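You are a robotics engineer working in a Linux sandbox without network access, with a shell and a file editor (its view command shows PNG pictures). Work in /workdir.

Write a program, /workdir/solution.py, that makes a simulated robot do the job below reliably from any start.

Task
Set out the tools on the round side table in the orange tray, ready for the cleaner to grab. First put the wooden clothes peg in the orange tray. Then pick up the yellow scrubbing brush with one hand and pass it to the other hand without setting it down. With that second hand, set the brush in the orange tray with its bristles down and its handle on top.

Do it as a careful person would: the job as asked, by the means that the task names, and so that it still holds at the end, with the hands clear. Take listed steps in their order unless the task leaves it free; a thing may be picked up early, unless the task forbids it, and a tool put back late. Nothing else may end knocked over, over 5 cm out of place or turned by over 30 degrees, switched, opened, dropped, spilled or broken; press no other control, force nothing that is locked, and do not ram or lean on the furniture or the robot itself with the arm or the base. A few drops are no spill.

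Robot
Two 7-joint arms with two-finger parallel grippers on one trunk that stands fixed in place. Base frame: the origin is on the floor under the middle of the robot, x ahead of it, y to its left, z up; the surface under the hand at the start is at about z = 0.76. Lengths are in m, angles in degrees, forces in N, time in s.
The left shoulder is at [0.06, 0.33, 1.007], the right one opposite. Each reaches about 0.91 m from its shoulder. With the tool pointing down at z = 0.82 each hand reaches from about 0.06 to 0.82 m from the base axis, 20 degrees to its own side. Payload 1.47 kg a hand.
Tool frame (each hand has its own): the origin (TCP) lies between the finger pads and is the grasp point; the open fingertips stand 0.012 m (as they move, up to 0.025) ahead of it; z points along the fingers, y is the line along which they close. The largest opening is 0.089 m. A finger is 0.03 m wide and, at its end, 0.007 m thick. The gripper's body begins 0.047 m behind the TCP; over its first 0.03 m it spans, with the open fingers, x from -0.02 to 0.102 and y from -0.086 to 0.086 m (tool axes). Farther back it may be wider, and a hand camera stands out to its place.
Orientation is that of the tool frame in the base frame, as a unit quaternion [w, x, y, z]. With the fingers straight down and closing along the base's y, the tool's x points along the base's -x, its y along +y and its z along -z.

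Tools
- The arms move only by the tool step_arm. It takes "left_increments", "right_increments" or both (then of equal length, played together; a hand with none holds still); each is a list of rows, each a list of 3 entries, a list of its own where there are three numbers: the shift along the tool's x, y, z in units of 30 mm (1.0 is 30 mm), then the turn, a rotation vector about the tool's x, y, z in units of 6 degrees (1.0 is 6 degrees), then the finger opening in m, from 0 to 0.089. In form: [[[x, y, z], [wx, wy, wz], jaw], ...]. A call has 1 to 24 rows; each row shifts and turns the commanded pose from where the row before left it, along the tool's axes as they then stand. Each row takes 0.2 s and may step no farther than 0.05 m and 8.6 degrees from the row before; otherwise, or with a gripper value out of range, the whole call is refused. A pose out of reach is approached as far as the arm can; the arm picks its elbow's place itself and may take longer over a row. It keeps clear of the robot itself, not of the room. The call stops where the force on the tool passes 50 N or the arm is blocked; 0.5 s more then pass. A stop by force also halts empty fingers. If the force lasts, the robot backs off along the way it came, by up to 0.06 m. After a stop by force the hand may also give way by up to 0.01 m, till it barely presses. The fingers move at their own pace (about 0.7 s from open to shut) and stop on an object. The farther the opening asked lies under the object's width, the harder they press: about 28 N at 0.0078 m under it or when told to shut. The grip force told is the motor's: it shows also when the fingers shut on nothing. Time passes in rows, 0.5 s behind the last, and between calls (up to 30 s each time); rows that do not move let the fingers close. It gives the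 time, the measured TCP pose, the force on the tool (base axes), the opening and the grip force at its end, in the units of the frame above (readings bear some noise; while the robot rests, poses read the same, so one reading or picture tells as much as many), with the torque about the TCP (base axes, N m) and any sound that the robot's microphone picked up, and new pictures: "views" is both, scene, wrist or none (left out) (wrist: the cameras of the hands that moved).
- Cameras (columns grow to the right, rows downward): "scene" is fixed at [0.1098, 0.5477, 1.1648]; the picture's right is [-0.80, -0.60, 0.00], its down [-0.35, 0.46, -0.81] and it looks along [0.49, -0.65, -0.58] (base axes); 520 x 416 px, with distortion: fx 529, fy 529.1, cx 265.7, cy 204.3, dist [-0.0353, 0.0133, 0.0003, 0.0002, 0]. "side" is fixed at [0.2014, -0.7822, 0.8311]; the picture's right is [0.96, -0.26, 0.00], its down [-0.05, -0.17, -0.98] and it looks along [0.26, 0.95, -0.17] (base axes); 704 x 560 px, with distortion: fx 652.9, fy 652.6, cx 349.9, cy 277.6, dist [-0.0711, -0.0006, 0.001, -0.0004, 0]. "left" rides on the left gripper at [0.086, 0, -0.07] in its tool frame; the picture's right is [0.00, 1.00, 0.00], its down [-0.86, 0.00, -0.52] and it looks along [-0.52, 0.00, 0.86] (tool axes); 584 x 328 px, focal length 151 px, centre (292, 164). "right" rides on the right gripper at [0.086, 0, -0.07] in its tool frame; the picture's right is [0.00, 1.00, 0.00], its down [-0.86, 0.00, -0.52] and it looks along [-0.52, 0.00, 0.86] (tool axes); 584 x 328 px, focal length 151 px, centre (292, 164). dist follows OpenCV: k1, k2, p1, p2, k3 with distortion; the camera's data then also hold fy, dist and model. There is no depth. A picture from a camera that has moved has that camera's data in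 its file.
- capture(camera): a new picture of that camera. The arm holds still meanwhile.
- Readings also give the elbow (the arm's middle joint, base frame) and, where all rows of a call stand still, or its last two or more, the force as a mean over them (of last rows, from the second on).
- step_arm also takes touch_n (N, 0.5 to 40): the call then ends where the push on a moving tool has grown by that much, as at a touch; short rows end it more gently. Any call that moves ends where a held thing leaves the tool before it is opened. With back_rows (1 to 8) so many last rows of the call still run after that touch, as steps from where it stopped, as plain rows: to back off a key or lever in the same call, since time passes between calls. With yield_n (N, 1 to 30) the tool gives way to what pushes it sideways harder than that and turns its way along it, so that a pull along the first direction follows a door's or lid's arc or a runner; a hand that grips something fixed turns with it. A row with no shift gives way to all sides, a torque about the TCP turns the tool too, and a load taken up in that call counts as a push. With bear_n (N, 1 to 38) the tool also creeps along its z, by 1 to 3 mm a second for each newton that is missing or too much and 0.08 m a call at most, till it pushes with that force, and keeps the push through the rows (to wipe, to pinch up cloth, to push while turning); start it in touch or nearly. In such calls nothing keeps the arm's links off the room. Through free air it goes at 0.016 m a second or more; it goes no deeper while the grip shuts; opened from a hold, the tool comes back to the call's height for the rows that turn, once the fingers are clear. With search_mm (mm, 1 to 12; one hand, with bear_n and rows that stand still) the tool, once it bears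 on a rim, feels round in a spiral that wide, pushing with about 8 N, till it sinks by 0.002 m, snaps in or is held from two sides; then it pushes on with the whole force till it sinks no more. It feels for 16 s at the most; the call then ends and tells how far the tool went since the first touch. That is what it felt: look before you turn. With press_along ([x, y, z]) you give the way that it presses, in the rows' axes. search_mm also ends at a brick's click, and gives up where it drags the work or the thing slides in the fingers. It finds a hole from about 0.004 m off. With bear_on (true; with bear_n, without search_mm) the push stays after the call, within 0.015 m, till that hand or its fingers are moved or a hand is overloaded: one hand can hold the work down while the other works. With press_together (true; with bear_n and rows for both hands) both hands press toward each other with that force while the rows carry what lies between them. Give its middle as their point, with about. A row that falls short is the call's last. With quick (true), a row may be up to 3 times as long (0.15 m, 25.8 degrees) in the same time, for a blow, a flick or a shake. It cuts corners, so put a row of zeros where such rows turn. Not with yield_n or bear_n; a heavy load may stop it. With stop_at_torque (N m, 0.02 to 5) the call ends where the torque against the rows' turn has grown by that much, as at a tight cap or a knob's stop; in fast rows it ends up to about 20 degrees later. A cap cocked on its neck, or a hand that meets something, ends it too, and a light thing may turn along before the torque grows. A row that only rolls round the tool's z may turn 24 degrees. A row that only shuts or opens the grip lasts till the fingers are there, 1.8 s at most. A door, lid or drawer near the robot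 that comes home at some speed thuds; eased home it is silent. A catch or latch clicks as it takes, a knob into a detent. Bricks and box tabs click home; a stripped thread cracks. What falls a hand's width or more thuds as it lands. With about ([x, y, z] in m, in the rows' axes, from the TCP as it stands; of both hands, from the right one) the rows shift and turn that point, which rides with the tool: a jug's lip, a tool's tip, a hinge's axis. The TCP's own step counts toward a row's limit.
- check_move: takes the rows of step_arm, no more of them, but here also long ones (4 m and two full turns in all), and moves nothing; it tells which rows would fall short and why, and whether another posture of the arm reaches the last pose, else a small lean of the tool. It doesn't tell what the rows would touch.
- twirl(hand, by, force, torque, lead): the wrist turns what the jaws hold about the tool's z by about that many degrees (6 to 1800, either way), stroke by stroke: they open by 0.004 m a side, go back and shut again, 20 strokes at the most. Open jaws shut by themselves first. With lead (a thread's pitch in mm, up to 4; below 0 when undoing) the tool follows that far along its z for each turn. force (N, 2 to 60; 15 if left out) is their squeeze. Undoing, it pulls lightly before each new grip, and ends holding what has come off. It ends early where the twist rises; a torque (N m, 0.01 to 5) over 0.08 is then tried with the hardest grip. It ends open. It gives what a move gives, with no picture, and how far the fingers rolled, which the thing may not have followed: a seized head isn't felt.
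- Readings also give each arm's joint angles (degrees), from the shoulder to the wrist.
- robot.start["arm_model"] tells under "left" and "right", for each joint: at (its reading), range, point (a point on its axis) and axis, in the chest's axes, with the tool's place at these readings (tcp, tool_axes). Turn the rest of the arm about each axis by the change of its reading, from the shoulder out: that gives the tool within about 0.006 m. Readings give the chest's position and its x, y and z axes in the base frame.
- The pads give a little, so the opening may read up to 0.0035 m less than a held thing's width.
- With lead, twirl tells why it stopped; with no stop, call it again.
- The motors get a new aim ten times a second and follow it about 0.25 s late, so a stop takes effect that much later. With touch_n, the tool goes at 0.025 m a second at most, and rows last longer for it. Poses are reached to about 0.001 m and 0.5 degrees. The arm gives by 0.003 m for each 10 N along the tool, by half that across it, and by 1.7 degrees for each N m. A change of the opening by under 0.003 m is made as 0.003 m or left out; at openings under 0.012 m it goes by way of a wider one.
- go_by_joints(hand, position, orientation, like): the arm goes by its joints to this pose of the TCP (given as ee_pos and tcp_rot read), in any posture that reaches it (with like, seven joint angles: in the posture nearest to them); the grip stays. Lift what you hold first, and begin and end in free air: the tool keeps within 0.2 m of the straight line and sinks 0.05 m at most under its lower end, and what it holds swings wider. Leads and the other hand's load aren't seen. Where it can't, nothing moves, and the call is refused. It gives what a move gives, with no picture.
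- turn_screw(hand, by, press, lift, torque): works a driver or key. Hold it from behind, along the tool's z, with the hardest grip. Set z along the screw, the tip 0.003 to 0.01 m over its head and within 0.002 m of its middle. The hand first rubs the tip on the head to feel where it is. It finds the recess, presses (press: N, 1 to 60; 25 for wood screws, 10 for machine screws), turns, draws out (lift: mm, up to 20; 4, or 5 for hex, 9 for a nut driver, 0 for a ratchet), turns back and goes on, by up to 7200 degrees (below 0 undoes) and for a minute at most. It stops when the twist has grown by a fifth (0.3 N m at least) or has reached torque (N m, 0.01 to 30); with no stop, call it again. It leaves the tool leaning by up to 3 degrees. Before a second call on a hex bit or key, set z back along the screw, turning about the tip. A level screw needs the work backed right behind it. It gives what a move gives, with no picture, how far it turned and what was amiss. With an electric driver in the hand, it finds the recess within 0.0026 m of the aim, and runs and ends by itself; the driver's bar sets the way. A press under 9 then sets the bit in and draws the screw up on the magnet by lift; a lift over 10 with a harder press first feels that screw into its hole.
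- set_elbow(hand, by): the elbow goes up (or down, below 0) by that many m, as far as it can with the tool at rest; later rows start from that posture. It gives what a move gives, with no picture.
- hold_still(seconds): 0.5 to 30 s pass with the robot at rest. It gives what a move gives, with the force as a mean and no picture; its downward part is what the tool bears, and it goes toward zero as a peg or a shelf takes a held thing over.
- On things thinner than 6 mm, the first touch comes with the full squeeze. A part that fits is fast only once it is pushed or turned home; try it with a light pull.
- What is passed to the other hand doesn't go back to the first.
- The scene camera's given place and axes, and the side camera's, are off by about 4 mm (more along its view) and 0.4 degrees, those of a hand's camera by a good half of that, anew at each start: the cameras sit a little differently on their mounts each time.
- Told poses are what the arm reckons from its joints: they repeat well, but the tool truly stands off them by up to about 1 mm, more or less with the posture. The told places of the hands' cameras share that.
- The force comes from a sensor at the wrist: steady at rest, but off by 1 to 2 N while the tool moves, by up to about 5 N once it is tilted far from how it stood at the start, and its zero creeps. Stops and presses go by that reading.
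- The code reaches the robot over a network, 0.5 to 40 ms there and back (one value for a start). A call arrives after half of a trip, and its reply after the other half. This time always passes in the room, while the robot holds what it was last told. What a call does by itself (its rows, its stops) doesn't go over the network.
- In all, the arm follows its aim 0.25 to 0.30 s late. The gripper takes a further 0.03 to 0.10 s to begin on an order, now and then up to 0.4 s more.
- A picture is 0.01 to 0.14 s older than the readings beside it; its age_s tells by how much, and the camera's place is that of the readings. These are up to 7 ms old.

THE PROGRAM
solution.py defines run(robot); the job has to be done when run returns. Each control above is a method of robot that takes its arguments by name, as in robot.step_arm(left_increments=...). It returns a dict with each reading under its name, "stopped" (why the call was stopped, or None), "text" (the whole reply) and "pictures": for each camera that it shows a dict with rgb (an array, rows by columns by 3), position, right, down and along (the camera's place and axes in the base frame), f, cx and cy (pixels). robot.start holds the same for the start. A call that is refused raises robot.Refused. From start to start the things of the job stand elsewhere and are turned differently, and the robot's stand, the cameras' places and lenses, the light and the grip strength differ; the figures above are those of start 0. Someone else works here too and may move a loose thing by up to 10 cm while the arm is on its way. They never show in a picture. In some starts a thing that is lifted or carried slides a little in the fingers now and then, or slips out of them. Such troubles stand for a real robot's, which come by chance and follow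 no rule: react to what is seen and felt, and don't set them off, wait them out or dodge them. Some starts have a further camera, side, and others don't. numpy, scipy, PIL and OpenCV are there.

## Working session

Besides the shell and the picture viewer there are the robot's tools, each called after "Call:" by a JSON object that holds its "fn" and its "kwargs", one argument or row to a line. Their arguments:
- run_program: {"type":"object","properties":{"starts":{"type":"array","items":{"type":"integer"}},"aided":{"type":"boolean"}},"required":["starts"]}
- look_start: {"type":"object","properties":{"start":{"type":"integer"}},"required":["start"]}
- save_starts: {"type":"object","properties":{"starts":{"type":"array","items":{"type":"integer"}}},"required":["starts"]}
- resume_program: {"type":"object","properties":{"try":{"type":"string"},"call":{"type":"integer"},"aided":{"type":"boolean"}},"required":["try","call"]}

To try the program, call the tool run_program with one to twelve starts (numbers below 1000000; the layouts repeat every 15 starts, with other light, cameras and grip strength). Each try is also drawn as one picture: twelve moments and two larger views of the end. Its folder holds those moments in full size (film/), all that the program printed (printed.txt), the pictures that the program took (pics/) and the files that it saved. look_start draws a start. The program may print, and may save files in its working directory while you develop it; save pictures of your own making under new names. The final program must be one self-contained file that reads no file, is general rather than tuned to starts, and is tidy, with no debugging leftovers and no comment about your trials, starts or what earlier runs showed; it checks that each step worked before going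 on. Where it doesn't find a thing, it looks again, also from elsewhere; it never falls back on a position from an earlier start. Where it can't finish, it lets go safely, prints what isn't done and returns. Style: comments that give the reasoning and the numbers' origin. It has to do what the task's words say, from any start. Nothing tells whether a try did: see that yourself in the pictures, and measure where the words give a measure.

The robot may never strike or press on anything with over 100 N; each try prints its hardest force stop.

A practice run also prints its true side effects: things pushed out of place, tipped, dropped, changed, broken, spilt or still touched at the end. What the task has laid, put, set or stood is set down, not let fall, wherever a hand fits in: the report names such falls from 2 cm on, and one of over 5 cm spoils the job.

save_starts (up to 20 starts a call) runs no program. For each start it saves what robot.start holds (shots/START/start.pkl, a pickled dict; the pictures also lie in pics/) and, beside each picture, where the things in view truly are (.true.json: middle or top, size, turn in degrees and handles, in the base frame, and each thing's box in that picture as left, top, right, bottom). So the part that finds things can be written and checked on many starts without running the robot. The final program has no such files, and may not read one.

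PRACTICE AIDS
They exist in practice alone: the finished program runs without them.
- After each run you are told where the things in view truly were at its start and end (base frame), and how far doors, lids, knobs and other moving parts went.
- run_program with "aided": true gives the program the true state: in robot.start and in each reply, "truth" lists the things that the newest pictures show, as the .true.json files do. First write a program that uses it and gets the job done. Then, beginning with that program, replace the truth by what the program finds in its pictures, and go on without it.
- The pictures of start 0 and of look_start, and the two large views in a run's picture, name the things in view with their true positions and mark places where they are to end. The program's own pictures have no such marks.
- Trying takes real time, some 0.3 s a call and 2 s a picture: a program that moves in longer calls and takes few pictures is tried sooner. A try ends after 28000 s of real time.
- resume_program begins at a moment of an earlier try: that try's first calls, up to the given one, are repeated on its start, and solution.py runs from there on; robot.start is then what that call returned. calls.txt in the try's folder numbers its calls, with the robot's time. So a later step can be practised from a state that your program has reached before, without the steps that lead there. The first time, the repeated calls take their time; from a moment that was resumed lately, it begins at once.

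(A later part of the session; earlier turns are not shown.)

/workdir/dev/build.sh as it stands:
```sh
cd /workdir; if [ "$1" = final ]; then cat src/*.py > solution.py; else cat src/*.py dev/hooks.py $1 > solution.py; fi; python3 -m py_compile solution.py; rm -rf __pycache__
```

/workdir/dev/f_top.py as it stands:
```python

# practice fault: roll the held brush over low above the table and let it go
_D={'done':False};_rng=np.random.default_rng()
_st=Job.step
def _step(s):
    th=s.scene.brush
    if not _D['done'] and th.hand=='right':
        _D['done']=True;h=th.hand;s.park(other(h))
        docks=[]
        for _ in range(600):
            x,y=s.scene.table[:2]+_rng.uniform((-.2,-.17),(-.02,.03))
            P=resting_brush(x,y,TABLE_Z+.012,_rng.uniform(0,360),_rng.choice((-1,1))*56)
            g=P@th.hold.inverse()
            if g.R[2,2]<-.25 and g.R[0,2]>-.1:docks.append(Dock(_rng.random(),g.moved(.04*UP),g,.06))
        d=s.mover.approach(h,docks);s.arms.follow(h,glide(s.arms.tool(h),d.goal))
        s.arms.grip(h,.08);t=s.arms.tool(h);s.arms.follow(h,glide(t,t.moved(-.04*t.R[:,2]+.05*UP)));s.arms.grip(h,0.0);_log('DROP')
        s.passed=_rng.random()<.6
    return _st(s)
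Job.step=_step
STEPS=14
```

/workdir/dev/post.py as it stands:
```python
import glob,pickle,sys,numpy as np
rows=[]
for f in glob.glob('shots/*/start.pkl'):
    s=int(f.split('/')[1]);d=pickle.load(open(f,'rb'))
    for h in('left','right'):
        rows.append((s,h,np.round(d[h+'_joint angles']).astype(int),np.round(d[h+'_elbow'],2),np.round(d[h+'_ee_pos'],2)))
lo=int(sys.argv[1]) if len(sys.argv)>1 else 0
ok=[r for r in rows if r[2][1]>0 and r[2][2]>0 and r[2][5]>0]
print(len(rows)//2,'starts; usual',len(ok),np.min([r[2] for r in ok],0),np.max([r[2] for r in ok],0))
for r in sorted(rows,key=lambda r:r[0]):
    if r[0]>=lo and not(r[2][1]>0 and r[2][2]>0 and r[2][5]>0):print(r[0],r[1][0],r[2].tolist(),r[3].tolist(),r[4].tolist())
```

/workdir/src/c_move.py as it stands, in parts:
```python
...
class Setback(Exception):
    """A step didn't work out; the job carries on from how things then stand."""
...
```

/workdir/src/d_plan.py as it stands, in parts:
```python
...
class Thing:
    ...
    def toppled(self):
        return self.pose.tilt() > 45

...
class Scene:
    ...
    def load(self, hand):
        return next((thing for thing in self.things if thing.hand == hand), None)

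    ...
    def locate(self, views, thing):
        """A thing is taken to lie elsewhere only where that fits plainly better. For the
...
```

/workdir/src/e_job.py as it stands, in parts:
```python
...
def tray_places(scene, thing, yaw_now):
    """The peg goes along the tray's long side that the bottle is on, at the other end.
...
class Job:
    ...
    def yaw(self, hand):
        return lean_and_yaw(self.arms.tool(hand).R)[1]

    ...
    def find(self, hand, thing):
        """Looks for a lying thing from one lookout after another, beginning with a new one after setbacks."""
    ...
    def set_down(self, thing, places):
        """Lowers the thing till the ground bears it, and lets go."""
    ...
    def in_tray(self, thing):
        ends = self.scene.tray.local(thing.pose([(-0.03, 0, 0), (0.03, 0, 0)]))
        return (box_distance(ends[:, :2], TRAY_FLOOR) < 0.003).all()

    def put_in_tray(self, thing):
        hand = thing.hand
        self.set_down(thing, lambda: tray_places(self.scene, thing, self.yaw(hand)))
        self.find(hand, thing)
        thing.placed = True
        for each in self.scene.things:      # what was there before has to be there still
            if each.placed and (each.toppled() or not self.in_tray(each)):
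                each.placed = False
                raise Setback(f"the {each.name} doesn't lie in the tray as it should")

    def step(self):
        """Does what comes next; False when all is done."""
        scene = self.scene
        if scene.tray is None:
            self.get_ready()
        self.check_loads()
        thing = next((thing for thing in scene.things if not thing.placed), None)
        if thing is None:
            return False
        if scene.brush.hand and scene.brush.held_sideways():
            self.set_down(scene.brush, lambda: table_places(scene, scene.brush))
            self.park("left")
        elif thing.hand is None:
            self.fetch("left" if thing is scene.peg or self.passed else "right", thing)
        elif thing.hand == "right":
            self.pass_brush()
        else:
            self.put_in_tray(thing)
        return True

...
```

```bash
cd /workdir && python3 - <<'EOF'
def sub(p,a,b):
    s=open(p).read();assert s.count(a)==1,(p,a,s.count(a));open(p,'w').write(s.replace(a,b))
sub('src/d_plan.py','''            if thing.hand is None:
                self.locate(views, thing)
''','''            if thing.placed and self.brush.hand:
                continue        # hands that are busy with the brush see too little of the tray's floor
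            if thing.hand is None:
                self.locate(views, thing)
''')
sub('src/e_job.py','''    def put_in_tray(self, thing):
        hand = thing.hand
        self.set_down(thing, lambda: tray_places(self.scene, thing, self.yaw(hand)))
        self.find(hand, thing)
        thing.placed = True
        for each in self.scene.things:      # what was there before has to be there still
            if each.placed and (each.toppled() or not self.in_tray(each)):
                each.placed = False
                raise Setback(f"the {each.name} doesn't lie in the tray as it should")
''','''    def check_placed(self, hand, thing):
        thing.placed = False
        self.find(hand, thing)
        if thing.toppled() or not self.in_tray(thing):
            raise Setback(f"the {thing.name} doesn't lie in the tray as it should")
        thing.placed = True

    def put_in_tray(self, thing):
        hand, peg = thing.hand, self.scene.peg
        self.set_down(thing, lambda: tray_places(self.scene, thing, self.yaw(hand)))
        self.check_placed(hand, thing)
        if not self.in_tray(peg):       # the same look has to show the peg still there
            self.check_placed(hand, peg)
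''')
EOF
sh dev/build.sh; cat > dev/short.py <<'EOF'
import sys,glob
for d in sorted(glob.glob(f'runs/{sys.argv[1]}*'),key=lambda d:(d[:8],int(d.split('start')[1]))):print(d[5:],open(d+'/printed.txt').read().replace('\n',' ')[:200])
EOF
```

```text
(no output)
```

Call:
{"fn": "save_starts", "kwargs": {
  "starts": [4001,4002,4003,4004,4005,4006,4007,4008,4009,4010,4011,4012,4013,4014,4015,4016,4017,4018,4019,4020]
}}

```text
shots/4001: start.pkl, pics/000_scene.true.json, pics/000_right.true.json, pics/000_left.true.json, pics/000_side.true.json
shots/4002: start.pkl, pics/000_scene.true.json, pics/000_right.true.json, pics/000_left.true.json, pics/000_side.true.json
shots/4003: start.pkl, pics/000_scene.true.json, pics/000_right.true.json, pics/000_left.true.json, pics/000_side.true.json
shots/4004: start.pkl, pics/000_scene.true.json, pics/000_right.true.json, pics/000_left.true.json, pics/000_side.true.json
shots/4005: start.pkl, pics/000_scene.true.json, pics/000_right.true.json, pics/000_left.true.json, pics/000_side.true.json
shots/4006: start.pkl, pics/000_scene.true.json, pics/000_right.true.json, pics/000_left.true.json, pics/000_side.true.json
shots/4007: start.pkl, pics/000_scene.true.json, pics/000_right.true.json, pics/000_left.true.json, pics/000_side.true.json
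shots/4008: start.pkl, pics/000_scene.true.json, pics/000_right.true.json, pics/000_left.true.json, pics/000_side.true.json
shots/4009: start.pkl, pics/000_scene.true.json, pics/000_right.true.json, pics/000_left.true.json, pics/000_side.true.json
shots/4010: start.pkl, pics/000_scene.true.json, pics/000_right.true.json, pics/000_left.true.json, pics/000_side.true.json
shots/4011: start.pkl, pics/000_scene.true.json, pics/000_right.true.json, pics/000_left.true.json, pics/000_side.true.json
shots/4012: start.pkl, pics/000_scene.true.json, pics/000_right.true.json, pics/000_left.true.json, pics/000_side.true.json
shots/4013: start.pkl, pics/000_scene.true.json, pics/000_right.true.json, pics/000_left.true.json, pics/000_side.true.json
shots/4014: start.pkl, pics/000_scene.true.json, pics/000_right.true.json, pics/000_left.true.json, pics/000_side.true.json
shots/4015: start.pkl, pics/000_scene.true.json, pics/000_right.true.json, pics/000_left.true.json, pics/000_side.true.json
shots/4016: start.pkl, pics/000_scene.true.json, pics/000_right.true.json, pics/000_left.true.json, pics/000_side.true.json
shots/4017: start.pkl, pics/000_scene.true.json, pics/000_right.true.json, pics/000_left.true.json, pics/000_side.true.json
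shots/4018: start.pkl, pics/000_scene.true.json, pics/000_right.true.json, pics/000_left.true.json, pics/000_side.true.json
shots/4019: start.pkl, pics/000_scene.true.json, pics/000_right.true.json, pics/000_left.true.json, pics/000_side.true.json
shots/4020: start.pkl, pics/000_scene.true.json, pics/000_right.true.json, pics/000_left.true.json, pics/000_side.true.json
```

Call:
{"fn": "save_starts", "kwargs": {
  "starts": [4021,4022,4023,4024,4025,4026,4027,4028,4029,4030,4031,4032,4033,4034,4035,4036,4037,4038,4039,4040]
}}

```text
shots/4021: start.pkl, pics/000_scene.true.json, pics/000_right.true.json, pics/000_left.true.json, pics/000_side.true.json
shots/4022: start.pkl, pics/000_scene.true.json, pics/000_right.true.json, pics/000_left.true.json, pics/000_side.true.json
shots/4023: start.pkl, pics/000_scene.true.json, pics/000_right.true.json, pics/000_left.true.json, pics/000_side.true.json
shots/4024: start.pkl, pics/000_scene.true.json, pics/000_right.true.json, pics/000_left.true.json, pics/000_side.true.json
shots/4025: start.pkl, pics/000_scene.true.json, pics/000_right.true.json, pics/000_left.true.json, pics/000_side.true.json
shots/4026: start.pkl, pics/000_scene.true.json, pics/000_right.true.json, pics/000_left.true.json, pics/000_side.true.json
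shots/4027: start.pkl, pics/000_scene.true.json, pics/000_right.true.json, pics/000_left.true.json, pics/000_side.true.json
shots/4028: start.pkl, pics/000_scene.true.json, pics/000_right.true.json, pics/000_left.true.json, pics/000_side.true.json
shots/4029: start.pkl, pics/000_scene.true.json, pics/000_right.true.json, pics/000_left.true.json, pics/000_side.true.json
shots/4030: start.pkl, pics/000_scene.true.json, pics/000_right.true.json, pics/000_left.true.json, pics/000_side.true.json
shots/4031: start.pkl, pics/000_scene.true.json, pics/000_right.true.json, pics/000_left.true.json, pics/000_side.true.json
shots/4032: start.pkl, pics/000_scene.true.json, pics/000_right.true.json, pics/000_left.true.json, pics/000_side.true.json
shots/4033: start.pkl, pics/000_scene.true.json, pics/000_right.true.json, pics/000_left.true.json, pics/000_side.true.json
shots/4034: start.pkl, pics/000_scene.true.json, pics/000_right.true.json, pics/000_left.true.json, pics/000_side.true.json
shots/4035: start.pkl, pics/000_scene.true.json, pics/000_right.true.json, pics/000_left.true.json, pics/000_side.true.json
shots/4036: start.pkl, pics/000_scene.true.json, pics/000_right.true.json, pics/000_left.true.json, pics/000_side.true.json
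shots/4037: start.pkl, pics/000_scene.true.json, pics/000_right.true.json, pics/000_left.true.json, pics/000_side.true.json
shots/4038: start.pkl, pics/000_scene.true.json, pics/000_right.true.json, pics/000_left.true.json, pics/000_side.true.json
shots/4039: start.pkl, pics/000_scene.true.json, pics/000_right.true.json, pics/000_left.true.json, pics/000_side.true.json
shots/4040: start.pkl, pics/000_scene.true.json, pics/000_right.true.json, pics/000_left.true.json, pics/000_side.true.json
```

Call:
{"fn": "save_starts", "kwargs": {
  "starts": [4041,4042,4043,4044,4045,4046,4047,4048,4049,4050,4051,4052,4053,4054,4055,4056,4057,4058,4059,4060]
}}

```text
shots/4041: start.pkl, pics/000_scene.true.json, pics/000_right.true.json, pics/000_left.true.json, pics/000_side.true.json
shots/4042: start.pkl, pics/000_scene.true.json, pics/000_right.true.json, pics/000_left.true.json, pics/000_side.true.json
shots/4043: start.pkl, pics/000_scene.true.json, pics/000_right.true.json, pics/000_left.true.json, pics/000_side.true.json
shots/4044: start.pkl, pics/000_scene.true.json, pics/000_right.true.json, pics/000_left.true.json, pics/000_side.true.json
shots/4045: start.pkl, pics/000_scene.true.json, pics/000_right.true.json, pics/000_left.true.json, pics/000_side.true.json
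shots/4046: start.pkl, pics/000_scene.true.json, pics/000_right.true.json, pics/000_left.true.json, pics/000_side.true.json
shots/4047: start.pkl, pics/000_scene.true.json, pics/000_right.true.json, pics/000_left.true.json, pics/000_side.true.json
shots/4048: start.pkl, pics/000_scene.true.json, pics/000_right.true.json, pics/000_left.true.json, pics/000_side.true.json
shots/4049: start.pkl, pics/000_scene.true.json, pics/000_right.true.json, pics/000_left.true.json, pics/000_side.true.json
shots/4050: start.pkl, pics/000_scene.true.json, pics/000_right.true.json, pics/000_left.true.json, pics/000_side.true.json
shots/4051: start.pkl, pics/000_scene.true.json, pics/000_right.true.json, pics/000_left.true.json, pics/000_side.true.json
shots/4052: start.pkl, pics/000_scene.true.json, pics/000_right.true.json, pics/000_left.true.json, pics/000_side.true.json
shots/4053: start.pkl, pics/000_scene.true.json, pics/000_right.true.json, pics/000_left.true.json, pics/000_side.true.json
shots/4054: start.pkl, pics/000_scene.true.json, pics/000_right.true.json, pics/000_left.true.json, pics/000_side.true.json
shots/4055: start.pkl, pics/000_scene.true.json, pics/000_right.true.json, pics/000_left.true.json, pics/000_side.true.json
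shots/4056: start.pkl, pics/000_scene.true.json, pics/000_right.true.json, pics/000_left.true.json, pics/000_side.true.json
shots/4057: start.pkl, pics/000_scene.true.json, pics/000_right.true.json, pics/000_left.true.json, pics/000_side.true.json
shots/4058: start.pkl, pics/000_scene.true.json, pics/000_right.true.json, pics/000_left.true.json, pics/000_side.true.json
shots/4059: start.pkl, pics/000_scene.true.json, pics/000_right.true.json, pics/000_left.true.json, pics/000_side.true.json
shots/4060: start.pkl, pics/000_scene.true.json, pics/000_right.true.json, pics/000_left.true.json, pics/000_side.true.json
```

```bash
cd /workdir && python3 dev/post.py 4000 | grep -v "^123464"; python3 - <<'EOF'
import glob,pickle,numpy as np
from scipy.spatial.transform import Rotation as R
P={'left':[],'right':[]}
for f in glob.glob('/workdir/shots/*/start.pkl'):
    d=pickle.load(open(f,'rb'))
    for h in P:
        w,*x=d[h+'_tcp_rot'];M=R.from_quat([*x,w]).as_matrix()
        P[h].append([*d[h+'_ee_pos'],np.degrees(np.arctan2(M[1,0],M[0,0]))%360,np.degrees(np.arccos(-M[2,2].clip(-1,1))),d[h+'_grip_width']])
for h in P:print(h,np.round(np.min(P[h],0),3).tolist(),np.round(np.max(P[h],0),3).tolist())
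EOF
```

```text
140 starts; usual 239 [ -60    8   21   96  -54   21 -171] [   4   50   71  154   -8   63 -135]
4002 l [45, -15, -20, 159, -8, 36, -147] [0.05, 0.36, 1.3] [0.34, 0.19, 0.82]
4003 l [23, 0, 4, 159, 0, 21, -153] [0.11, 0.31, 1.3] [0.35, 0.18, 0.76]
4006 l [46, -20, -24, 163, -14, 36, -146] [0.04, 0.38, 1.3] [0.33, 0.21, 0.82]
4012 r [59, -19, -32, 154, -14, 44, -141] [0.06, -0.39, 1.3] [0.35, -0.17, 0.86]
4017 l [47, -15, -26, 164, -13, 31, -147] [0.06, 0.37, 1.3] [0.33, 0.21, 0.8]
4019 r [52, -9, -21, 149, -5, 40, -144] [0.08, -0.34, 1.3] [0.37, -0.14, 0.84]
4021 l [78, -34, -69, 154, -44, 50, -136] [0.07, 0.49, 1.26] [0.38, 0.26, 0.83]
4024 r [61, -12, -36, 159, -14, 31, -144] [0.08, -0.36, 1.3] [0.34, -0.19, 0.8]
4025 l [24, -1, 4, 158, 0, 24, -152] [0.1, 0.31, 1.3] [0.35, 0.17, 0.77]
4026 l [49, -6, -25, 162, -6, 24, -150] [0.09, 0.33, 1.3] [0.34, 0.2, 0.77]
4036 l [45, -21, -21, 158, -11, 42, -146] [0.03, 0.39, 1.3] [0.34, 0.19, 0.85]
4041 l [46, -13, -22, 160, -9, 32, -147] [0.06, 0.36, 1.3] [0.34, 0.19, 0.81]
4047 l [45, -7, -16, 156, -4, 30, -148] [0.08, 0.33, 1.3] [0.35, 0.17, 0.8]
4049 r [23, -1, 6, 157, 0, 23, -152] [0.1, -0.31, 1.3] [0.35, -0.17, 0.77]
4053 l [45, -21, -21, 159, -12, 41, -146] [0.03, 0.38, 1.3] [0.34, 0.2, 0.84]
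4055 l [47, -8, -21, 159, -6, 30, -148] [0.08, 0.34, 1.3] [0.35, 0.18, 0.8]
4057 l [46, -14, -22, 160, -10, 33, -147] [0.06, 0.36, 1.3] [0.34, 0.2, 0.81]
4058 l [46, -14, -23, 161, -10, 33, -147] [0.06, 0.36, 1.3] [0.34, 0.2, 0.81]
left [0.327, 0.126, 0.746, 179.656, 0.0, 0.089] [0.621, 0.321, 0.856, 180.459, 0.362, 0.089]
right [0.34, -0.306, 0.746, 179.656, 0.0, 0.089] [0.632, -0.1, 0.855, 180.458, 0.344, 0.089]
```

Call:
{"fn": "run_program", "kwargs": {
  "starts": [4003,4025,4049,4021,20],
  "aided": true
}}

```text
start 4003: the program ran to its end; ended at 115 s after 100 calls; force stops 0; side effects: none; picture: runs/033_start4003/film.png
truly, at the start (base frame, m): clothes peg middle [0.515, -0.01, 0.526], turned 144.0 degrees; orange tray top [0.631, 0.133, 0.524], turned -57.0 degrees; scrubbing brush middle [0.515, -0.118, 0.563], turned -45.0 degrees; plastic tray middle [0.631, 0.133, 0.543], turned -57.0 degrees; clear spray bottle trigger middle [0.727, 0.074, 0.675], turned to -0.0 degrees (shut 0.0, open 20.0); spray head middle [0.736, 0.089, 0.621], turned 62.0 degrees; spray bottle middle [0.74, 0.097, 0.596], turned 62.0 degrees
truly, at the end (base frame, m): clothes peg middle [0.655, 0.199, 0.529], turned 153.0 degrees; orange tray top [0.631, 0.133, 0.524], turned -57.0 degrees; scrubbing brush middle [0.61, 0.119, 0.566], turned 124.0 degrees; spray head middle [0.736, 0.089, 0.621], turned 62.0 degrees; plastic tray middle [0.631, 0.133, 0.543], turned -57.0 degrees; clear spray bottle trigger middle [0.727, 0.074, 0.675], turned to -0.0 degrees (shut 0.0, open 20.0); spray bottle middle [0.74, 0.097, 0.596], turned 62.0 degrees
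truly, parts that move: clear spray bottle trigger turns from 0 (shut) to 20 (open) degrees: -0 at the start, -0 to -0 on the way, -0 at the end; floor bin lid turns from 0 (shut) to 98 (open) degrees: -0 at the start, -0 to -0 on the way, -0 at the end
Done.

start 4025: the program ran to its end; ended at 136 s after 118 calls; force stops 0; side effects: none; picture: runs/033_start4025/film.png
truly, at the start (base frame, m): clothes peg middle [0.466, -0.023, 0.526], turned -44.0 degrees; orange tray top [0.566, 0.128, 0.524], turned -57.0 degrees; scrubbing brush middle [0.368, -0.063, 0.563], turned -53.0 degrees; spray head middle [0.671, 0.084, 0.621], turned 62.0 degrees; plastic tray middle [0.566, 0.128, 0.543], turned -57.0 degrees; spray bottle middle [0.675, 0.091, 0.596], turned 62.0 degrees; round side table middle [0.578, -0.004, 0.261], turned -45.0 degrees
truly, at the end (base frame, m): clothes peg middle [0.575, 0.185, 0.529], turned -42.0 degrees; orange tray top [0.566, 0.128, 0.524], turned -57.0 degrees; scrubbing brush middle [0.544, 0.108, 0.566], turned 122.0 degrees; spray head middle [0.671, 0.084, 0.621], turned 62.0 degrees; clear spray bottle trigger middle [0.662, 0.068, 0.675], turned to -0.0 degrees (shut 0.0, open 20.0); plastic tray middle [0.566, 0.128, 0.543], turned -57.0 degrees; spray bottle middle [0.675, 0.091, 0.596], turned 62.0 degrees
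truly, parts that move: clear spray bottle trigger turns from 0 (shut) to 20 (open) degrees: -0 at the start, -0 to -0 on the way, -0 at the end; floor bin lid turns from 0 (shut) to 98 (open) degrees: -0 at the start, -0 to -0 on the way, -0 at the end
Setback: the brush has moved.
Done.

start 4049: the program ran to its end; ended at 132 s after 104 calls; force stops 0; side effects: none; picture: runs/033_start4049/film.png
truly, at the start (base frame, m): clothes peg middle [0.47, -0.068, 0.526], turned -159.0 degrees; orange tray top [0.629, 0.134, 0.524], turned -57.0 degrees; scrubbing brush middle [0.551, -0.137, 0.563], turned -113.0 degrees; spray head middle [0.734, 0.09, 0.621], turned 62.0 degrees; clear spray bottle trigger middle [0.726, 0.075, 0.675], turned to -0.0 degrees (shut 0.0, open 20.0); spray bottle middle [0.738, 0.098, 0.596], turned 62.0 degrees; plastic tray middle [0.629, 0.134, 0.543], turned -57.0 degrees; round side table middle [0.642, 0.003, 0.261], turned -45.0 degrees
truly, at the end (base frame, m): clothes peg middle [0.646, 0.199, 0.529], turned 152.0 degrees; orange tray top [0.629, 0.134, 0.524], turned -57.0 degrees; scrubbing brush middle [0.606, 0.128, 0.566], turned 123.0 degrees; spray head middle [0.734, 0.09, 0.621], turned 62.0 degrees; plastic tray middle [0.629, 0.134, 0.543], turned -57.0 degrees; clear spray bottle trigger middle [0.726, 0.075, 0.675], turned to -0.0 degrees (shut 0.0, open 20.0); spray bottle middle [0.738, 0.098, 0.596], turned 62.0 degrees
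truly, parts that move: clear spray bottle trigger turns from 0 (shut) to 20 (open) degrees: -0 at the start, -0 to -0 on the way, -0 at the end; floor bin lid turns from 0 (shut) to 98 (open) degrees: -0 at the start, -0 to -0 on the way, -0 at the end
Done.

start 4021: the program ran to its end; ended at 119 s after 101 calls; force stops 0; side effects: none; picture: runs/033_start4021/film.png
truly, at the start (base frame, m): clothes peg middle [0.424, 0.013, 0.526], turned 140.0 degrees; orange tray top [0.658, 0.176, 0.524], turned -57.0 degrees; scrubbing brush middle [0.546, -0.105, 0.563], turned -87.0 degrees; clear spray bottle trigger middle [0.755, 0.117, 0.675], turned to -0.0 degrees (shut 0.0, open 20.0); spray head middle [0.763, 0.133, 0.621], turned 62.0 degrees; plastic tray middle [0.658, 0.176, 0.543], turned -57.0 degrees
truly, at the end (base frame, m): clothes peg middle [0.671, 0.237, 0.529], turned 151.0 degrees; orange tray top [0.658, 0.176, 0.524], turned -57.0 degrees; scrubbing brush middle [0.63, 0.166, 0.566], turned 122.0 degrees; spray head middle [0.763, 0.133, 0.621], turned 62.0 degrees; plastic tray middle [0.658, 0.176, 0.543], turned -57.0 degrees; clear spray bottle trigger middle [0.755, 0.117, 0.675], turned to -0.0 degrees (shut 0.0, open 20.0); spray bottle middle [0.767, 0.14, 0.596], turned 62.0 degrees
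truly, parts that move: clear spray bottle trigger turns from 0 (shut) to 20 (open) degrees: -0 at the start, -0 to -0 on the way, -0 at the end; floor bin lid turns from 0 (shut) to 98 (open) degrees: -0 at the start, -0 to -0 on the way, -0 at the end
Done.

start 20: the program ran to its end; ended at 116 s after 100 calls; force stops 0; side effects: none; picture: runs/033_start20/film.png
truly, at the start (base frame, m): clothes peg middle [0.466, -0.023, 0.526], turned -44.0 degrees; orange tray top [0.566, 0.128, 0.524], turned -57.0 degrees; scrubbing brush middle [0.368, -0.063, 0.563], turned -53.0 degrees; spray head middle [0.671, 0.084, 0.621], turned 62.0 degrees; plastic tray middle [0.566, 0.128, 0.543], turned -57.0 degrees; clear spray bottle trigger middle [0.662, 0.068, 0.675], turned to -0.0 degrees (shut 0.0, open 20.0); spray bottle middle [0.675, 0.091, 0.596], turned 62.0 degrees; round side table middle [0.578, -0.004, 0.261], turned -45.0 degrees
truly, at the end (base frame, m): clothes peg middle [0.576, 0.192, 0.529], turned -41.0 degrees; orange tray top [0.566, 0.128, 0.524], turned -57.0 degrees; scrubbing brush middle [0.543, 0.117, 0.566], turned 123.0 degrees; spray head middle [0.671, 0.084, 0.621], turned 62.0 degrees; clear spray bottle trigger middle [0.662, 0.068, 0.675], turned to -0.0 degrees (shut 0.0, open 20.0); plastic tray middle [0.566, 0.128, 0.543], turned -57.0 degrees; spray bottle middle [0.675, 0.091, 0.596], turned 62.0 degrees
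truly, parts that move: clear spray bottle trigger turns from 0 (shut) to 20 (open) degrees: -0 at the start, -0 to -0 on the way, -0 at the end; floor bin lid turns from 0 (shut) to 98 (open) degrees: -0 at the start, -0 to -0 on the way, -0 at the end
Done.
```

```bash
cd /workdir && python3 dev/summ.py 033 | cut -c1-200; cat > dev/f_misc.py <<'EOF'

# practice: count setbacks from the outset, and give up while holding the brush with no place for it
_init0=Job.__init__
def _i0(s,r):_init0(s,r);s.setbacks=3
Job.__init__=_i0
STEPS=4
def table_places(scene,thing):return []
EOF
sh dev/build.sh dev/f_misc.py
```

```text
033_start20 115.5 
033_start4003 115.0 peg:12mm,y1,t0/0,s0.54@52.3 peg:15mm,y1,t0/0,s0.54@52.3
033_start4021 118.6 _brush:9mm,y0,t0/0,s0.79@24.9 chk@29.4 peg:9mm,y-5,t0/0,s0.5@53.7
033_start4025 135.7 low _brush -0.72@58.9 [60.1 the brush has moved] low _brush -0.75@63.9 held_brush:9mm,y1,t2/1,s0.81@115.4
033_start4049 131.6 peg:9mm,y1,t0/0,s0.55@52.8 chk@84.8
```

Call:
{"fn": "run_program", "kwargs": {
  "starts": [171],
  "aided": true
}}

```text
start 171: the program ran to its end; ended at 101 s after 93 calls; force stops 0; side effects: none; picture: runs/034_start171/film.png
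truly, at the start (base frame, m): clothes peg middle [0.499, -0.087, 0.526], turned -53.0 degrees; orange tray top [0.565, 0.128, 0.524], turned -57.0 degrees; scrubbing brush middle [0.359, -0.029, 0.563], turned 136.0 degrees; spray head middle [0.67, 0.084, 0.621], turned 62.0 degrees; clear spray bottle trigger middle [0.661, 0.069, 0.675], turned to -0.0 degrees (shut 0.0, open 20.0); spray bottle middle [0.674, 0.092, 0.596], turned 62.0 degrees; plastic tray middle [0.565, 0.128, 0.543], turned -57.0 degrees; round side table middle [0.578, -0.003, 0.261], turned -45.0 degrees
truly, at the end (base frame, m): clothes peg middle [0.565, 0.204, 0.529], turned -55.0 degrees; orange tray top [0.565, 0.128, 0.524], turned -57.0 degrees; scrubbing brush middle [0.44, -0.071, 0.563], turned -126.0 degrees; spray head middle [0.67, 0.084, 0.621], turned 62.0 degrees; clear spray bottle trigger middle [0.661, 0.069, 0.675], turned to -0.0 degrees (shut 0.0, open 20.0); plastic tray middle [0.565, 0.128, 0.543], turned -57.0 degrees; spray bottle middle [0.674, 0.092, 0.596], turned 62.0 degrees
truly, parts that move: clear spray bottle trigger turns from 0 (shut) to 20 (open) degrees: -0 at the start, -0 to -0 on the way, -0 at the end; floor bin lid turns from 0 (shut) to 98 (open) degrees: -0 at the start, -0 to -0 on the way, -0 at the end
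Not done: the brush isn't in the tray.
```

```bash
cd /workdir && sh dev/build.sh dev/f_top.py
```

```text
(no output)
```

Call:
{"fn": "run_program", "kwargs": {
  "starts": [172,173],
  "aided": true
}}

```text
start 172: the program ran to its end; ended at 199 s after 190 calls; force stops 0; side effects: none; picture: runs/035_start172/film.png
truly, at the start (base frame, m): clothes peg middle [0.435, -0.026, 0.526], turned -128.0 degrees; orange tray top [0.635, 0.129, 0.524], turned -57.0 degrees; scrubbing brush middle [0.557, -0.115, 0.563], turned 126.0 degrees; plastic tray middle [0.635, 0.129, 0.543], turned -57.0 degrees; spray head middle [0.74, 0.085, 0.621], turned 62.0 degrees; spray bottle middle [0.744, 0.093, 0.596], turned 62.0 degrees; round side table middle [0.648, -0.003, 0.261], turned -45.0 degrees
truly, at the end (base frame, m): clothes peg middle [0.645, 0.189, 0.529], turned -85.0 degrees; orange tray top [0.635, 0.129, 0.524], turned -57.0 degrees; scrubbing brush middle [0.607, 0.116, 0.566], turned -57.0 degrees; spray head middle [0.74, 0.085, 0.621], turned 62.0 degrees; plastic tray middle [0.635, 0.129, 0.543], turned -57.0 degrees; clear spray bottle trigger middle [0.731, 0.069, 0.675], turned to -0.0 degrees (shut 0.0, open 20.0); spray bottle middle [0.744, 0.093, 0.596], turned 62.0 degrees
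truly, parts that move: floor bin lid turns from 0 (shut) to 98 (open) degrees: -0 at the start, -0 to -0 on the way, -0 at the end; clear spray bottle trigger turns from 0 (shut) to 20 (open) degrees: -0 at the start, -0 to -0 on the way, -0 at the end
Setback: the peg has moved.
Setback: the brush slipped out.
Done.

start 173: the program ran to its end; ended at 157 s after 136 calls; force stops 0; side effects: none; picture: runs/035_start173/film.png
truly, at the start (base frame, m): clothes peg middle [0.529, 0.0, 0.526], turned -52.0 degrees; orange tray top [0.643, 0.12, 0.524], turned -57.0 degrees; scrubbing brush middle [0.482, -0.05, 0.563], turned -55.0 degrees; spray head middle [0.748, 0.076, 0.621], turned 62.0 degrees; plastic tray middle [0.643, 0.12, 0.543], turned -57.0 degrees; spray bottle middle [0.752, 0.084, 0.596], turned 62.0 degrees; round side table middle [0.656, -0.011, 0.261], turned -45.0 degrees
truly, at the end (base frame, m): clothes peg middle [0.659, 0.186, 0.529], turned -70.0 degrees; orange tray top [0.643, 0.12, 0.524], turned -57.0 degrees; scrubbing brush middle [0.625, 0.107, 0.566], turned 122.0 degrees; plastic tray middle [0.643, 0.12, 0.543], turned -57.0 degrees; spray head middle [0.748, 0.076, 0.621], turned 62.0 degrees; clear spray bottle trigger middle [0.74, 0.061, 0.675], turned to -0.0 degrees (shut 0.0, open 20.0); spray bottle middle [0.752, 0.084, 0.596], turned 62.0 degrees
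truly, parts that move: floor bin lid turns from 0 (shut) to 98 (open) degrees: -0 at the start, -0 to -0 on the way, -0 at the end; clear spray bottle trigger turns from 0 (shut) to 20 (open) degrees: -0 at the start, -0 to -0 on the way, -0 at the end
Setback: the peg has moved.
Setback: the brush slipped out.
Done.
```

```bash
cd /workdir && sh dev/build.sh final; awk 'length>115' solution.py | wc -l; grep -cE "open\(|pickle|truth|_log|is_flipped|unflip" solution.py; cp solution.py dev/final_v3.py; tail -4 solution.py
```

```text
0
0


def run(robot):
    Job(robot).run()
```

Call:
{"fn": "run_program", "kwargs": {
  "starts": [70005,71206,72407,73608,74809,76010,77211,78412,79613,80814,82015,83216]
}}

```text
start 70005: the program ran to its end; ended at 129 s after 113 calls; force stops 0; side effects: none; picture: runs/036_start70005/film.png
truly, at the start (base frame, m): clothes peg middle [0.372, -0.044, 0.526], turned -107.0 degrees; orange tray top [0.59, 0.103, 0.524], turned -57.0 degrees; scrubbing brush middle [0.519, -0.139, 0.563], turned 158.0 degrees; clear spray bottle trigger middle [0.686, 0.044, 0.675], turned to -0.0 degrees (shut 0.0, open 20.0); spray head middle [0.695, 0.06, 0.621], turned 62.0 degrees; plastic tray middle [0.59, 0.103, 0.543], turned -57.0 degrees; round side table middle [0.602, -0.028, 0.261], turned -45.0 degrees; spray bottle middle [0.699, 0.067, 0.596], turned 62.0 degrees
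truly, at the end (base frame, m): clothes peg middle [0.596, 0.169, 0.529], turned -86.0 degrees; orange tray top [0.59, 0.103, 0.524], turned -57.0 degrees; scrubbing brush middle [0.563, 0.096, 0.566], turned -57.0 degrees; spray head middle [0.695, 0.06, 0.621], turned 62.0 degrees; clear spray bottle trigger middle [0.686, 0.044, 0.675], turned to -0.0 degrees (shut 0.0, open 20.0); plastic tray middle [0.59, 0.103, 0.543], turned -57.0 degrees; spray bottle middle [0.699, 0.067, 0.596], turned 62.0 degrees
truly, parts that move: clear spray bottle trigger turns from 0 (shut) to 20 (open) degrees: -0 at the start, -0 to -0 on the way, -0 at the end; floor bin lid turns from 0 (shut) to 98 (open) degrees: -0 at the start, -0 to -0 on the way, -0 at the end
Setback: the peg has moved.
Done.

start 71206: the program ran to its end; ended at 137 s after 116 calls; force stops 0; side effects: none; picture: runs/036_start71206/film.png
truly, at the start (base frame, m): clothes peg middle [0.424, 0.013, 0.526], turned 140.0 degrees; orange tray top [0.658, 0.176, 0.524], turned -57.0 degrees; scrubbing brush middle [0.546, -0.105, 0.563], turned -87.0 degrees; spray head middle [0.763, 0.133, 0.621], turned 62.0 degrees; clear spray bottle trigger middle [0.755, 0.117, 0.675], turned to -0.0 degrees (shut 0.0, open 20.0); plastic tray middle [0.658, 0.176, 0.543], turned -57.0 degrees; spray bottle middle [0.767, 0.14, 0.596], turned 62.0 degrees; round side table middle [0.671, 0.045, 0.261], turned -45.0 degrees
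truly, at the end (base frame, m): clothes peg middle [0.653, 0.241, 0.529], turned 109.0 degrees; orange tray top [0.658, 0.176, 0.524], turned -57.0 degrees; scrubbing brush middle [0.632, 0.169, 0.566], turned 123.0 degrees; spray head middle [0.763, 0.133, 0.621], turned 62.0 degrees; plastic tray middle [0.658, 0.176, 0.543], turned -57.0 degrees; clear spray bottle trigger middle [0.755, 0.117, 0.675], turned to -0.0 degrees (shut 0.0, open 20.0); spray bottle middle [0.767, 0.14, 0.596], turned 62.0 degrees
truly, parts that move: clear spray bottle trigger turns from 0 (shut) to 20 (open) degrees: -0 at the start, -0 to -0 on the way, -0 at the end; floor bin lid turns from 0 (shut) to 98 (open) degrees: -0 at the start, -0 to -0 on the way, -0 at the end
Setback: the left hand missed the peg.
Done.

start 72407: the program ran to its end; ended at 116 s after 98 calls; force stops 0; side effects: none; picture: runs/036_start72407/film.png
truly, at the start (base frame, m): clothes peg middle [0.559, -0.085, 0.526], turned -39.0 degrees; orange tray top [0.626, 0.137, 0.524], turned -57.0 degrees; scrubbing brush middle [0.51, -0.114, 0.563], turned -45.0 degrees; spray head middle [0.731, 0.094, 0.621], turned 62.0 degrees; clear spray bottle trigger middle [0.723, 0.078, 0.675], turned to -0.0 degrees (shut 0.0, open 20.0); plastic tray middle [0.626, 0.137, 0.543], turned -57.0 degrees; spray bottle middle [0.735, 0.101, 0.596], turned 62.0 degrees; round side table middle [0.639, 0.006, 0.261], turned -45.0 degrees
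truly, at the end (base frame, m): clothes peg middle [0.646, 0.198, 0.529], turned -71.0 degrees; orange tray top [0.626, 0.137, 0.524], turned -57.0 degrees; scrubbing brush middle [0.606, 0.124, 0.566], turned 125.0 degrees; spray head middle [0.731, 0.094, 0.621], turned 62.0 degrees; plastic tray middle [0.626, 0.137, 0.543], turned -57.0 degrees; clear spray bottle trigger middle [0.723, 0.078, 0.675], turned to -0.0 degrees (shut 0.0, open 20.0); spray bottle middle [0.735, 0.101, 0.596], turned 62.0 degrees
truly, parts that move: clear spray bottle trigger turns from 0 (shut) to 20 (open) degrees: -0 at the start, -0 to -0 on the way, -0 at the end; floor bin lid turns from 0 (shut) to 98 (open) degrees: -0 at the start, -0 to -0 on the way, -0 at the end
Done.

start 73608: the program ran to its end; ended at 116 s after 100 calls; force stops 0; side effects: none; picture: runs/036_start73608/film.png
truly, at the start (base frame, m): clothes peg middle [0.429, 0.042, 0.526], turned -94.0 degrees; orange tray top [0.589, 0.175, 0.524], turned -57.0 degrees; scrubbing brush middle [0.481, -0.064, 0.563], turned 42.0 degrees; clear spray bottle trigger middle [0.685, 0.115, 0.675], turned to -0.0 degrees (shut 0.0, open 20.0); spray head middle [0.694, 0.131, 0.621], turned 62.0 degrees; round side table middle [0.602, 0.043, 0.261], turned -45.0 degrees; plastic tray middle [0.589, 0.175, 0.543], turned -57.0 degrees; spray bottle middle [0.698, 0.139, 0.596], turned 62.0 degrees
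truly, at the end (base frame, m): clothes peg middle [0.593, 0.25, 0.529], turned -86.0 degrees; orange tray top [0.589, 0.175, 0.524], turned -57.0 degrees; scrubbing brush middle [0.565, 0.163, 0.566], turned 124.0 degrees; spray head middle [0.694, 0.131, 0.621], turned 62.0 degrees; clear spray bottle trigger middle [0.685, 0.115, 0.675], turned to -0.0 degrees (shut 0.0, open 20.0); plastic tray middle [0.589, 0.175, 0.543], turned -57.0 degrees; spray bottle middle [0.698, 0.139, 0.596], turned 62.0 degrees
truly, parts that move: clear spray bottle trigger turns from 0 (shut) to 20 (open) degrees: -0 at the start, -0 to -0 on the way, -0 at the end; floor bin lid turns from 0 (shut) to 98 (open) degrees: -0 at the start, -0 to -0 on the way, -0 at the end
Done.

start 74809: the program ran to its end; ended at 104 s after 96 calls; force stops 0; side effects: none; picture: runs/036_start74809/film.png
truly, at the start (base frame, m): clothes peg middle [0.441, -0.02, 0.526], turned -134.0 degrees; orange tray top [0.597, 0.096, 0.524], turned -57.0 degrees; scrubbing brush middle [0.469, -0.137, 0.563], turned 19.0 degrees; spray head middle [0.702, 0.052, 0.621], turned 62.0 degrees; clear spray bottle trigger middle [0.694, 0.036, 0.675], turned to -0.0 degrees (shut 0.0, open 20.0); spray bottle middle [0.706, 0.059, 0.596], turned 62.0 degrees; plastic tray middle [0.597, 0.096, 0.543], turned -57.0 degrees; round side table middle [0.61, -0.036, 0.261], turned -45.0 degrees
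truly, at the end (base frame, m): clothes peg middle [0.61, 0.157, 0.529], turned -85.0 degrees; orange tray top [0.597, 0.096, 0.524], turned -57.0 degrees; scrubbing brush middle [0.575, 0.085, 0.566], turned 123.0 degrees; spray head middle [0.702, 0.052, 0.621], turned 62.0 degrees; plastic tray middle [0.597, 0.096, 0.543], turned -57.0 degrees; clear spray bottle trigger middle [0.694, 0.036, 0.675], turned to -0.0 degrees (shut 0.0, open 20.0); spray bottle middle [0.706, 0.059, 0.596], turned 62.0 degrees
truly, parts that move: clear spray bottle trigger turns from 0 (shut) to 20 (open) degrees: -0 at the start, -0 to -0 on the way, -0 at the end; floor bin lid turns from 0 (shut) to 98 (open) degrees: -0 at the start, -0 to -0 on the way, -0 at the end
Done.

start 76010: the program ran to its end; ended at 120 s after 102 calls; force stops 0; side effects: none; picture: runs/036_start76010/film.png
truly, at the start (base frame, m): clothes peg middle [0.466, -0.023, 0.526], turned -44.0 degrees; orange tray top [0.566, 0.128, 0.524], turned -57.0 degrees; scrubbing brush middle [0.368, -0.063, 0.563], turned -53.0 degrees; plastic tray middle [0.566, 0.128, 0.543], turned -57.0 degrees; clear spray bottle trigger middle [0.662, 0.068, 0.675], turned to -0.0 degrees (shut 0.0, open 20.0); spray head middle [0.671, 0.084, 0.621], turned 62.0 degrees; spray bottle middle [0.675, 0.091, 0.596], turned 62.0 degrees; round side table middle [0.578, -0.004, 0.261], turned -45.0 degrees; floor bin lid middle [0.337, 0.381, 0.331], turned to -0.0 degrees (shut 0.0, open 98.0)
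truly, at the end (base frame, m): clothes peg middle [0.573, 0.192, 0.529], turned -41.0 degrees; orange tray top [0.566, 0.128, 0.524], turned -57.0 degrees; scrubbing brush middle [0.541, 0.12, 0.566], turned 124.0 degrees; spray head middle [0.671, 0.084, 0.621], turned 62.0 degrees; clear spray bottle trigger middle [0.662, 0.068, 0.675], turned to -0.0 degrees (shut 0.0, open 20.0); plastic tray middle [0.566, 0.128, 0.543], turned -57.0 degrees; spray bottle middle [0.675, 0.091, 0.596], turned 62.0 degrees
truly, parts that move: clear spray bottle trigger turns from 0 (shut) to 20 (open) degrees: -0 at the start, -0 to -0 on the way, -0 at the end; floor bin lid turns from 0 (shut) to 98 (open) degrees: -0 at the start, -0 to -0 on the way, -0 at the end
Done.

start 77211: the program ran to its end; ended at 166 s after 141 calls; force stops 0; side effects: none; picture: runs/036_start77211/film.png
truly, at the start (base frame, m): clothes peg middle [0.499, -0.087, 0.526], turned -53.0 degrees; orange tray top [0.565, 0.128, 0.524], turned -57.0 degrees; scrubbing brush middle [0.359, -0.029, 0.563], turned 136.0 degrees; spray head middle [0.67, 0.084, 0.621], turned 62.0 degrees; clear spray bottle trigger middle [0.661, 0.069, 0.675], turned to -0.0 degrees (shut 0.0, open 20.0); spray bottle middle [0.674, 0.092, 0.596], turned 62.0 degrees; plastic tray middle [0.565, 0.128, 0.543], turned -57.0 degrees; round side table middle [0.578, -0.003, 0.261], turned -45.0 degrees
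truly, at the end (base frame, m): clothes peg middle [0.575, 0.19, 0.529], turned -42.0 degrees; orange tray top [0.565, 0.128, 0.524], turned -57.0 degrees; scrubbing brush middle [0.538, 0.122, 0.566], turned 123.0 degrees; spray head middle [0.67, 0.084, 0.621], turned 62.0 degrees; clear spray bottle trigger middle [0.661, 0.069, 0.675], turned to -0.0 degrees (shut 0.0, open 20.0); plastic tray middle [0.565, 0.128, 0.543], turned -57.0 degrees; spray bottle middle [0.674, 0.092, 0.596], turned 62.0 degrees
truly, parts that move: clear spray bottle trigger turns from 0 (shut) to 20 (open) degrees: -0 at the start, -0 to -0 on the way, -0 at the end; floor bin lid turns from 0 (shut) to 98 (open) degrees: -0 at the start, -0 to -0 on the way, -0 at the end
Setback: the right hand stopped on its way.
Setback: the brush slipped out.
Setback: the brush has moved.
Done.

start 78412: the program ran to its end; ended at 111 s after 97 calls; force stops 0; side effects: none; picture: runs/036_start78412/film.png
truly, at the start (base frame, m): clothes peg middle [0.435, -0.026, 0.526], turned -128.0 degrees; orange tray top [0.635, 0.129, 0.524], turned -57.0 degrees; scrubbing brush middle [0.557, -0.115, 0.563], turned 126.0 degrees; spray head middle [0.74, 0.085, 0.621], turned 62.0 degrees; clear spray bottle trigger middle [0.731, 0.069, 0.675], turned to -0.0 degrees (shut 0.0, open 20.0); plastic tray middle [0.635, 0.129, 0.543], turned -57.0 degrees; spray bottle middle [0.744, 0.093, 0.596], turned 62.0 degrees; round side table middle [0.648, -0.003, 0.261], turned -45.0 degrees
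truly, at the end (base frame, m): clothes peg middle [0.65, 0.193, 0.529], turned -89.0 degrees; orange tray top [0.635, 0.129, 0.524], turned -57.0 degrees; scrubbing brush middle [0.614, 0.116, 0.566], turned -56.0 degrees; spray head middle [0.74, 0.085, 0.621], turned 62.0 degrees; plastic tray middle [0.635, 0.129, 0.543], turned -57.0 degrees; clear spray bottle trigger middle [0.731, 0.069, 0.675], turned to -0.0 degrees (shut 0.0, open 20.0); spray bottle middle [0.744, 0.093, 0.596], turned 62.0 degrees
truly, parts that move: clear spray bottle trigger turns from 0 (shut) to 20 (open) degrees: -0 at the start, -0 to -0 on the way, -0 at the end; floor bin lid turns from 0 (shut) to 98 (open) degrees: -0 at the start, -0 to -0 on the way, -0 at the end
Done.

start 79613: the program ran to its end; ended at 119 s after 98 calls; force stops 0; side effects: none; picture: runs/036_start79613/film.png
truly, at the start (base frame, m): clothes peg middle [0.529, 0.0, 0.526], turned -51.0 degrees; orange tray top [0.643, 0.12, 0.524], turned -57.0 degrees; scrubbing brush middle [0.482, -0.05, 0.563], turned -55.0 degrees; plastic tray middle [0.643, 0.12, 0.543], turned -57.0 degrees; clear spray bottle trigger middle [0.74, 0.061, 0.675], turned to -0.0 degrees (shut 0.0, open 20.0); round side table middle [0.656, -0.011, 0.261], turned -45.0 degrees; spray head middle [0.748, 0.077, 0.621], turned 62.0 degrees; spray bottle middle [0.752, 0.084, 0.596], turned 62.0 degrees; floor bin lid middle [0.408, 0.381, 0.331], turned to -0.0 degrees (shut 0.0, open 98.0)
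truly, at the end (base frame, m): clothes peg middle [0.649, 0.179, 0.529], turned -69.0 degrees; orange tray top [0.643, 0.12, 0.524], turned -57.0 degrees; scrubbing brush middle [0.623, 0.106, 0.566], turned 123.0 degrees; plastic tray middle [0.643, 0.12, 0.543], turned -57.0 degrees; spray head middle [0.748, 0.077, 0.621], turned 62.0 degrees; clear spray bottle trigger middle [0.74, 0.061, 0.675], turned to -0.0 degrees (shut 0.0, open 20.0); spray bottle middle [0.752, 0.084, 0.596], turned 62.0 degrees
truly, parts that move: clear spray bottle trigger turns from 0 (shut) to 20 (open) degrees: -0 at the start, -0 to -0 on the way, -0 at the end; floor bin lid turns from 0 (shut) to 98 (open) degrees: -0 at the start, -0 to -0 on the way, -0 at the end
Done.

start 80814: the program ran to its end; ended at 124 s after 113 calls; force stops 0; side effects: none; picture: runs/036_start80814/film.png
truly, at the start (base frame, m): clothes peg middle [0.421, -0.013, 0.526], turned 139.0 degrees; orange tray top [0.59, 0.103, 0.524], turned -57.0 degrees; scrubbing brush middle [0.51, -0.131, 0.563], turned -27.0 degrees; clear spray bottle trigger middle [0.686, 0.044, 0.675], turned to -0.0 degrees (shut 0.0, open 20.0); spray head middle [0.695, 0.059, 0.621], turned 62.0 degrees; plastic tray middle [0.59, 0.103, 0.543], turned -57.0 degrees; spray bottle middle [0.699, 0.067, 0.596], turned 62.0 degrees; round side table middle [0.602, -0.028, 0.261], turned -45.0 degrees
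truly, at the end (base frame, m): clothes peg middle [0.608, 0.165, 0.529], turned 139.0 degrees; orange tray top [0.59, 0.103, 0.524], turned -57.0 degrees; scrubbing brush middle [0.571, 0.092, 0.566], turned 123.0 degrees; spray head middle [0.695, 0.059, 0.621], turned 62.0 degrees; clear spray bottle trigger middle [0.686, 0.044, 0.675], turned to -0.0 degrees (shut 0.0, open 20.0); plastic tray middle [0.59, 0.103, 0.543], turned -57.0 degrees; spray bottle middle [0.699, 0.067, 0.596], turned 62.0 degrees
truly, parts that move: clear spray bottle trigger turns from 0 (shut) to 20 (open) degrees: -0 at the start, -0 to -0 on the way, -0 at the end; floor bin lid turns from 0 (shut) to 98 (open) degrees: -0 at the start, -0 to -0 on the way, -0 at the end
Setback: the brush has moved.
Done.

start 82015: the program ran to its end; ended at 122 s after 111 calls; force stops 0; side effects: none; picture: runs/036_start82015/film.png
truly, at the start (base frame, m): clothes peg middle [0.394, -0.046, 0.526], turned -169.0 degrees; orange tray top [0.594, 0.099, 0.524], turned -57.0 degrees; scrubbing brush middle [0.488, -0.123, 0.563], turned 173.0 degrees; spray head middle [0.699, 0.055, 0.621], turned 62.0 degrees; clear spray bottle trigger middle [0.69, 0.04, 0.675], turned to -0.0 degrees (shut 0.0, open 20.0); plastic tray middle [0.594, 0.099, 0.543], turned -57.0 degrees; spray bottle middle [0.703, 0.063, 0.596], turned 62.0 degrees; round side table middle [0.607, -0.032, 0.261], turned -45.0 degrees
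truly, at the end (base frame, m): clothes peg middle [0.611, 0.164, 0.529], turned 139.0 degrees; orange tray top [0.594, 0.099, 0.524], turned -57.0 degrees; scrubbing brush middle [0.571, 0.087, 0.566], turned -57.0 degrees; spray head middle [0.699, 0.055, 0.621], turned 62.0 degrees; clear spray bottle trigger middle [0.69, 0.04, 0.675], turned to -0.0 degrees (shut 0.0, open 20.0); plastic tray middle [0.594, 0.099, 0.543], turned -57.0 degrees; spray bottle middle [0.703, 0.063, 0.596], turned 62.0 degrees
truly, parts that move: clear spray bottle trigger turns from 0 (shut) to 20 (open) degrees: -0 at the start, -0 to -0 on the way, -0 at the end; floor bin lid turns from 0 (shut) to 98 (open) degrees: -0 at the start, -0 to -0 on the way, -0 at the end
Setback: the peg has moved.
Done.

start 83216: the program ran to its end; ended at 103 s after 97 calls; force stops 0; side effects: none; picture: runs/036_start83216/film.png
truly, at the start (base frame, m): clothes peg middle [0.516, -0.059, 0.526], turned -155.0 degrees; orange tray top [0.664, 0.1, 0.524], turned -57.0 degrees; scrubbing brush middle [0.527, -0.152, 0.563], turned -144.0 degrees; spray head middle [0.769, 0.056, 0.621], turned 62.0 degrees; clear spray bottle trigger middle [0.76, 0.04, 0.675], turned to -0.0 degrees (shut 0.0, open 20.0); plastic tray middle [0.664, 0.1, 0.543], turned -57.0 degrees; spray bottle middle [0.773, 0.064, 0.596], turned 62.0 degrees
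truly, at the end (base frame, m): clothes peg middle [0.683, 0.17, 0.529], turned 153.0 degrees; orange tray top [0.664, 0.1, 0.524], turned -57.0 degrees; scrubbing brush middle [0.639, 0.086, 0.566], turned -56.0 degrees; plastic tray middle [0.664, 0.1, 0.543], turned -57.0 degrees; spray head middle [0.769, 0.056, 0.621], turned 62.0 degrees; clear spray bottle trigger middle [0.76, 0.04, 0.675], turned to -0.0 degrees (shut 0.0, open 20.0)
truly, parts that move: clear spray bottle trigger turns from 0 (shut) to 20 (open) degrees: -0 at the start, -0 to -0 on the way, -0 at the end; floor bin lid turns from 0 (shut) to 98 (open) degrees: -0 at the start, -0 to -0 on the way, -0 at the end
Done.
```

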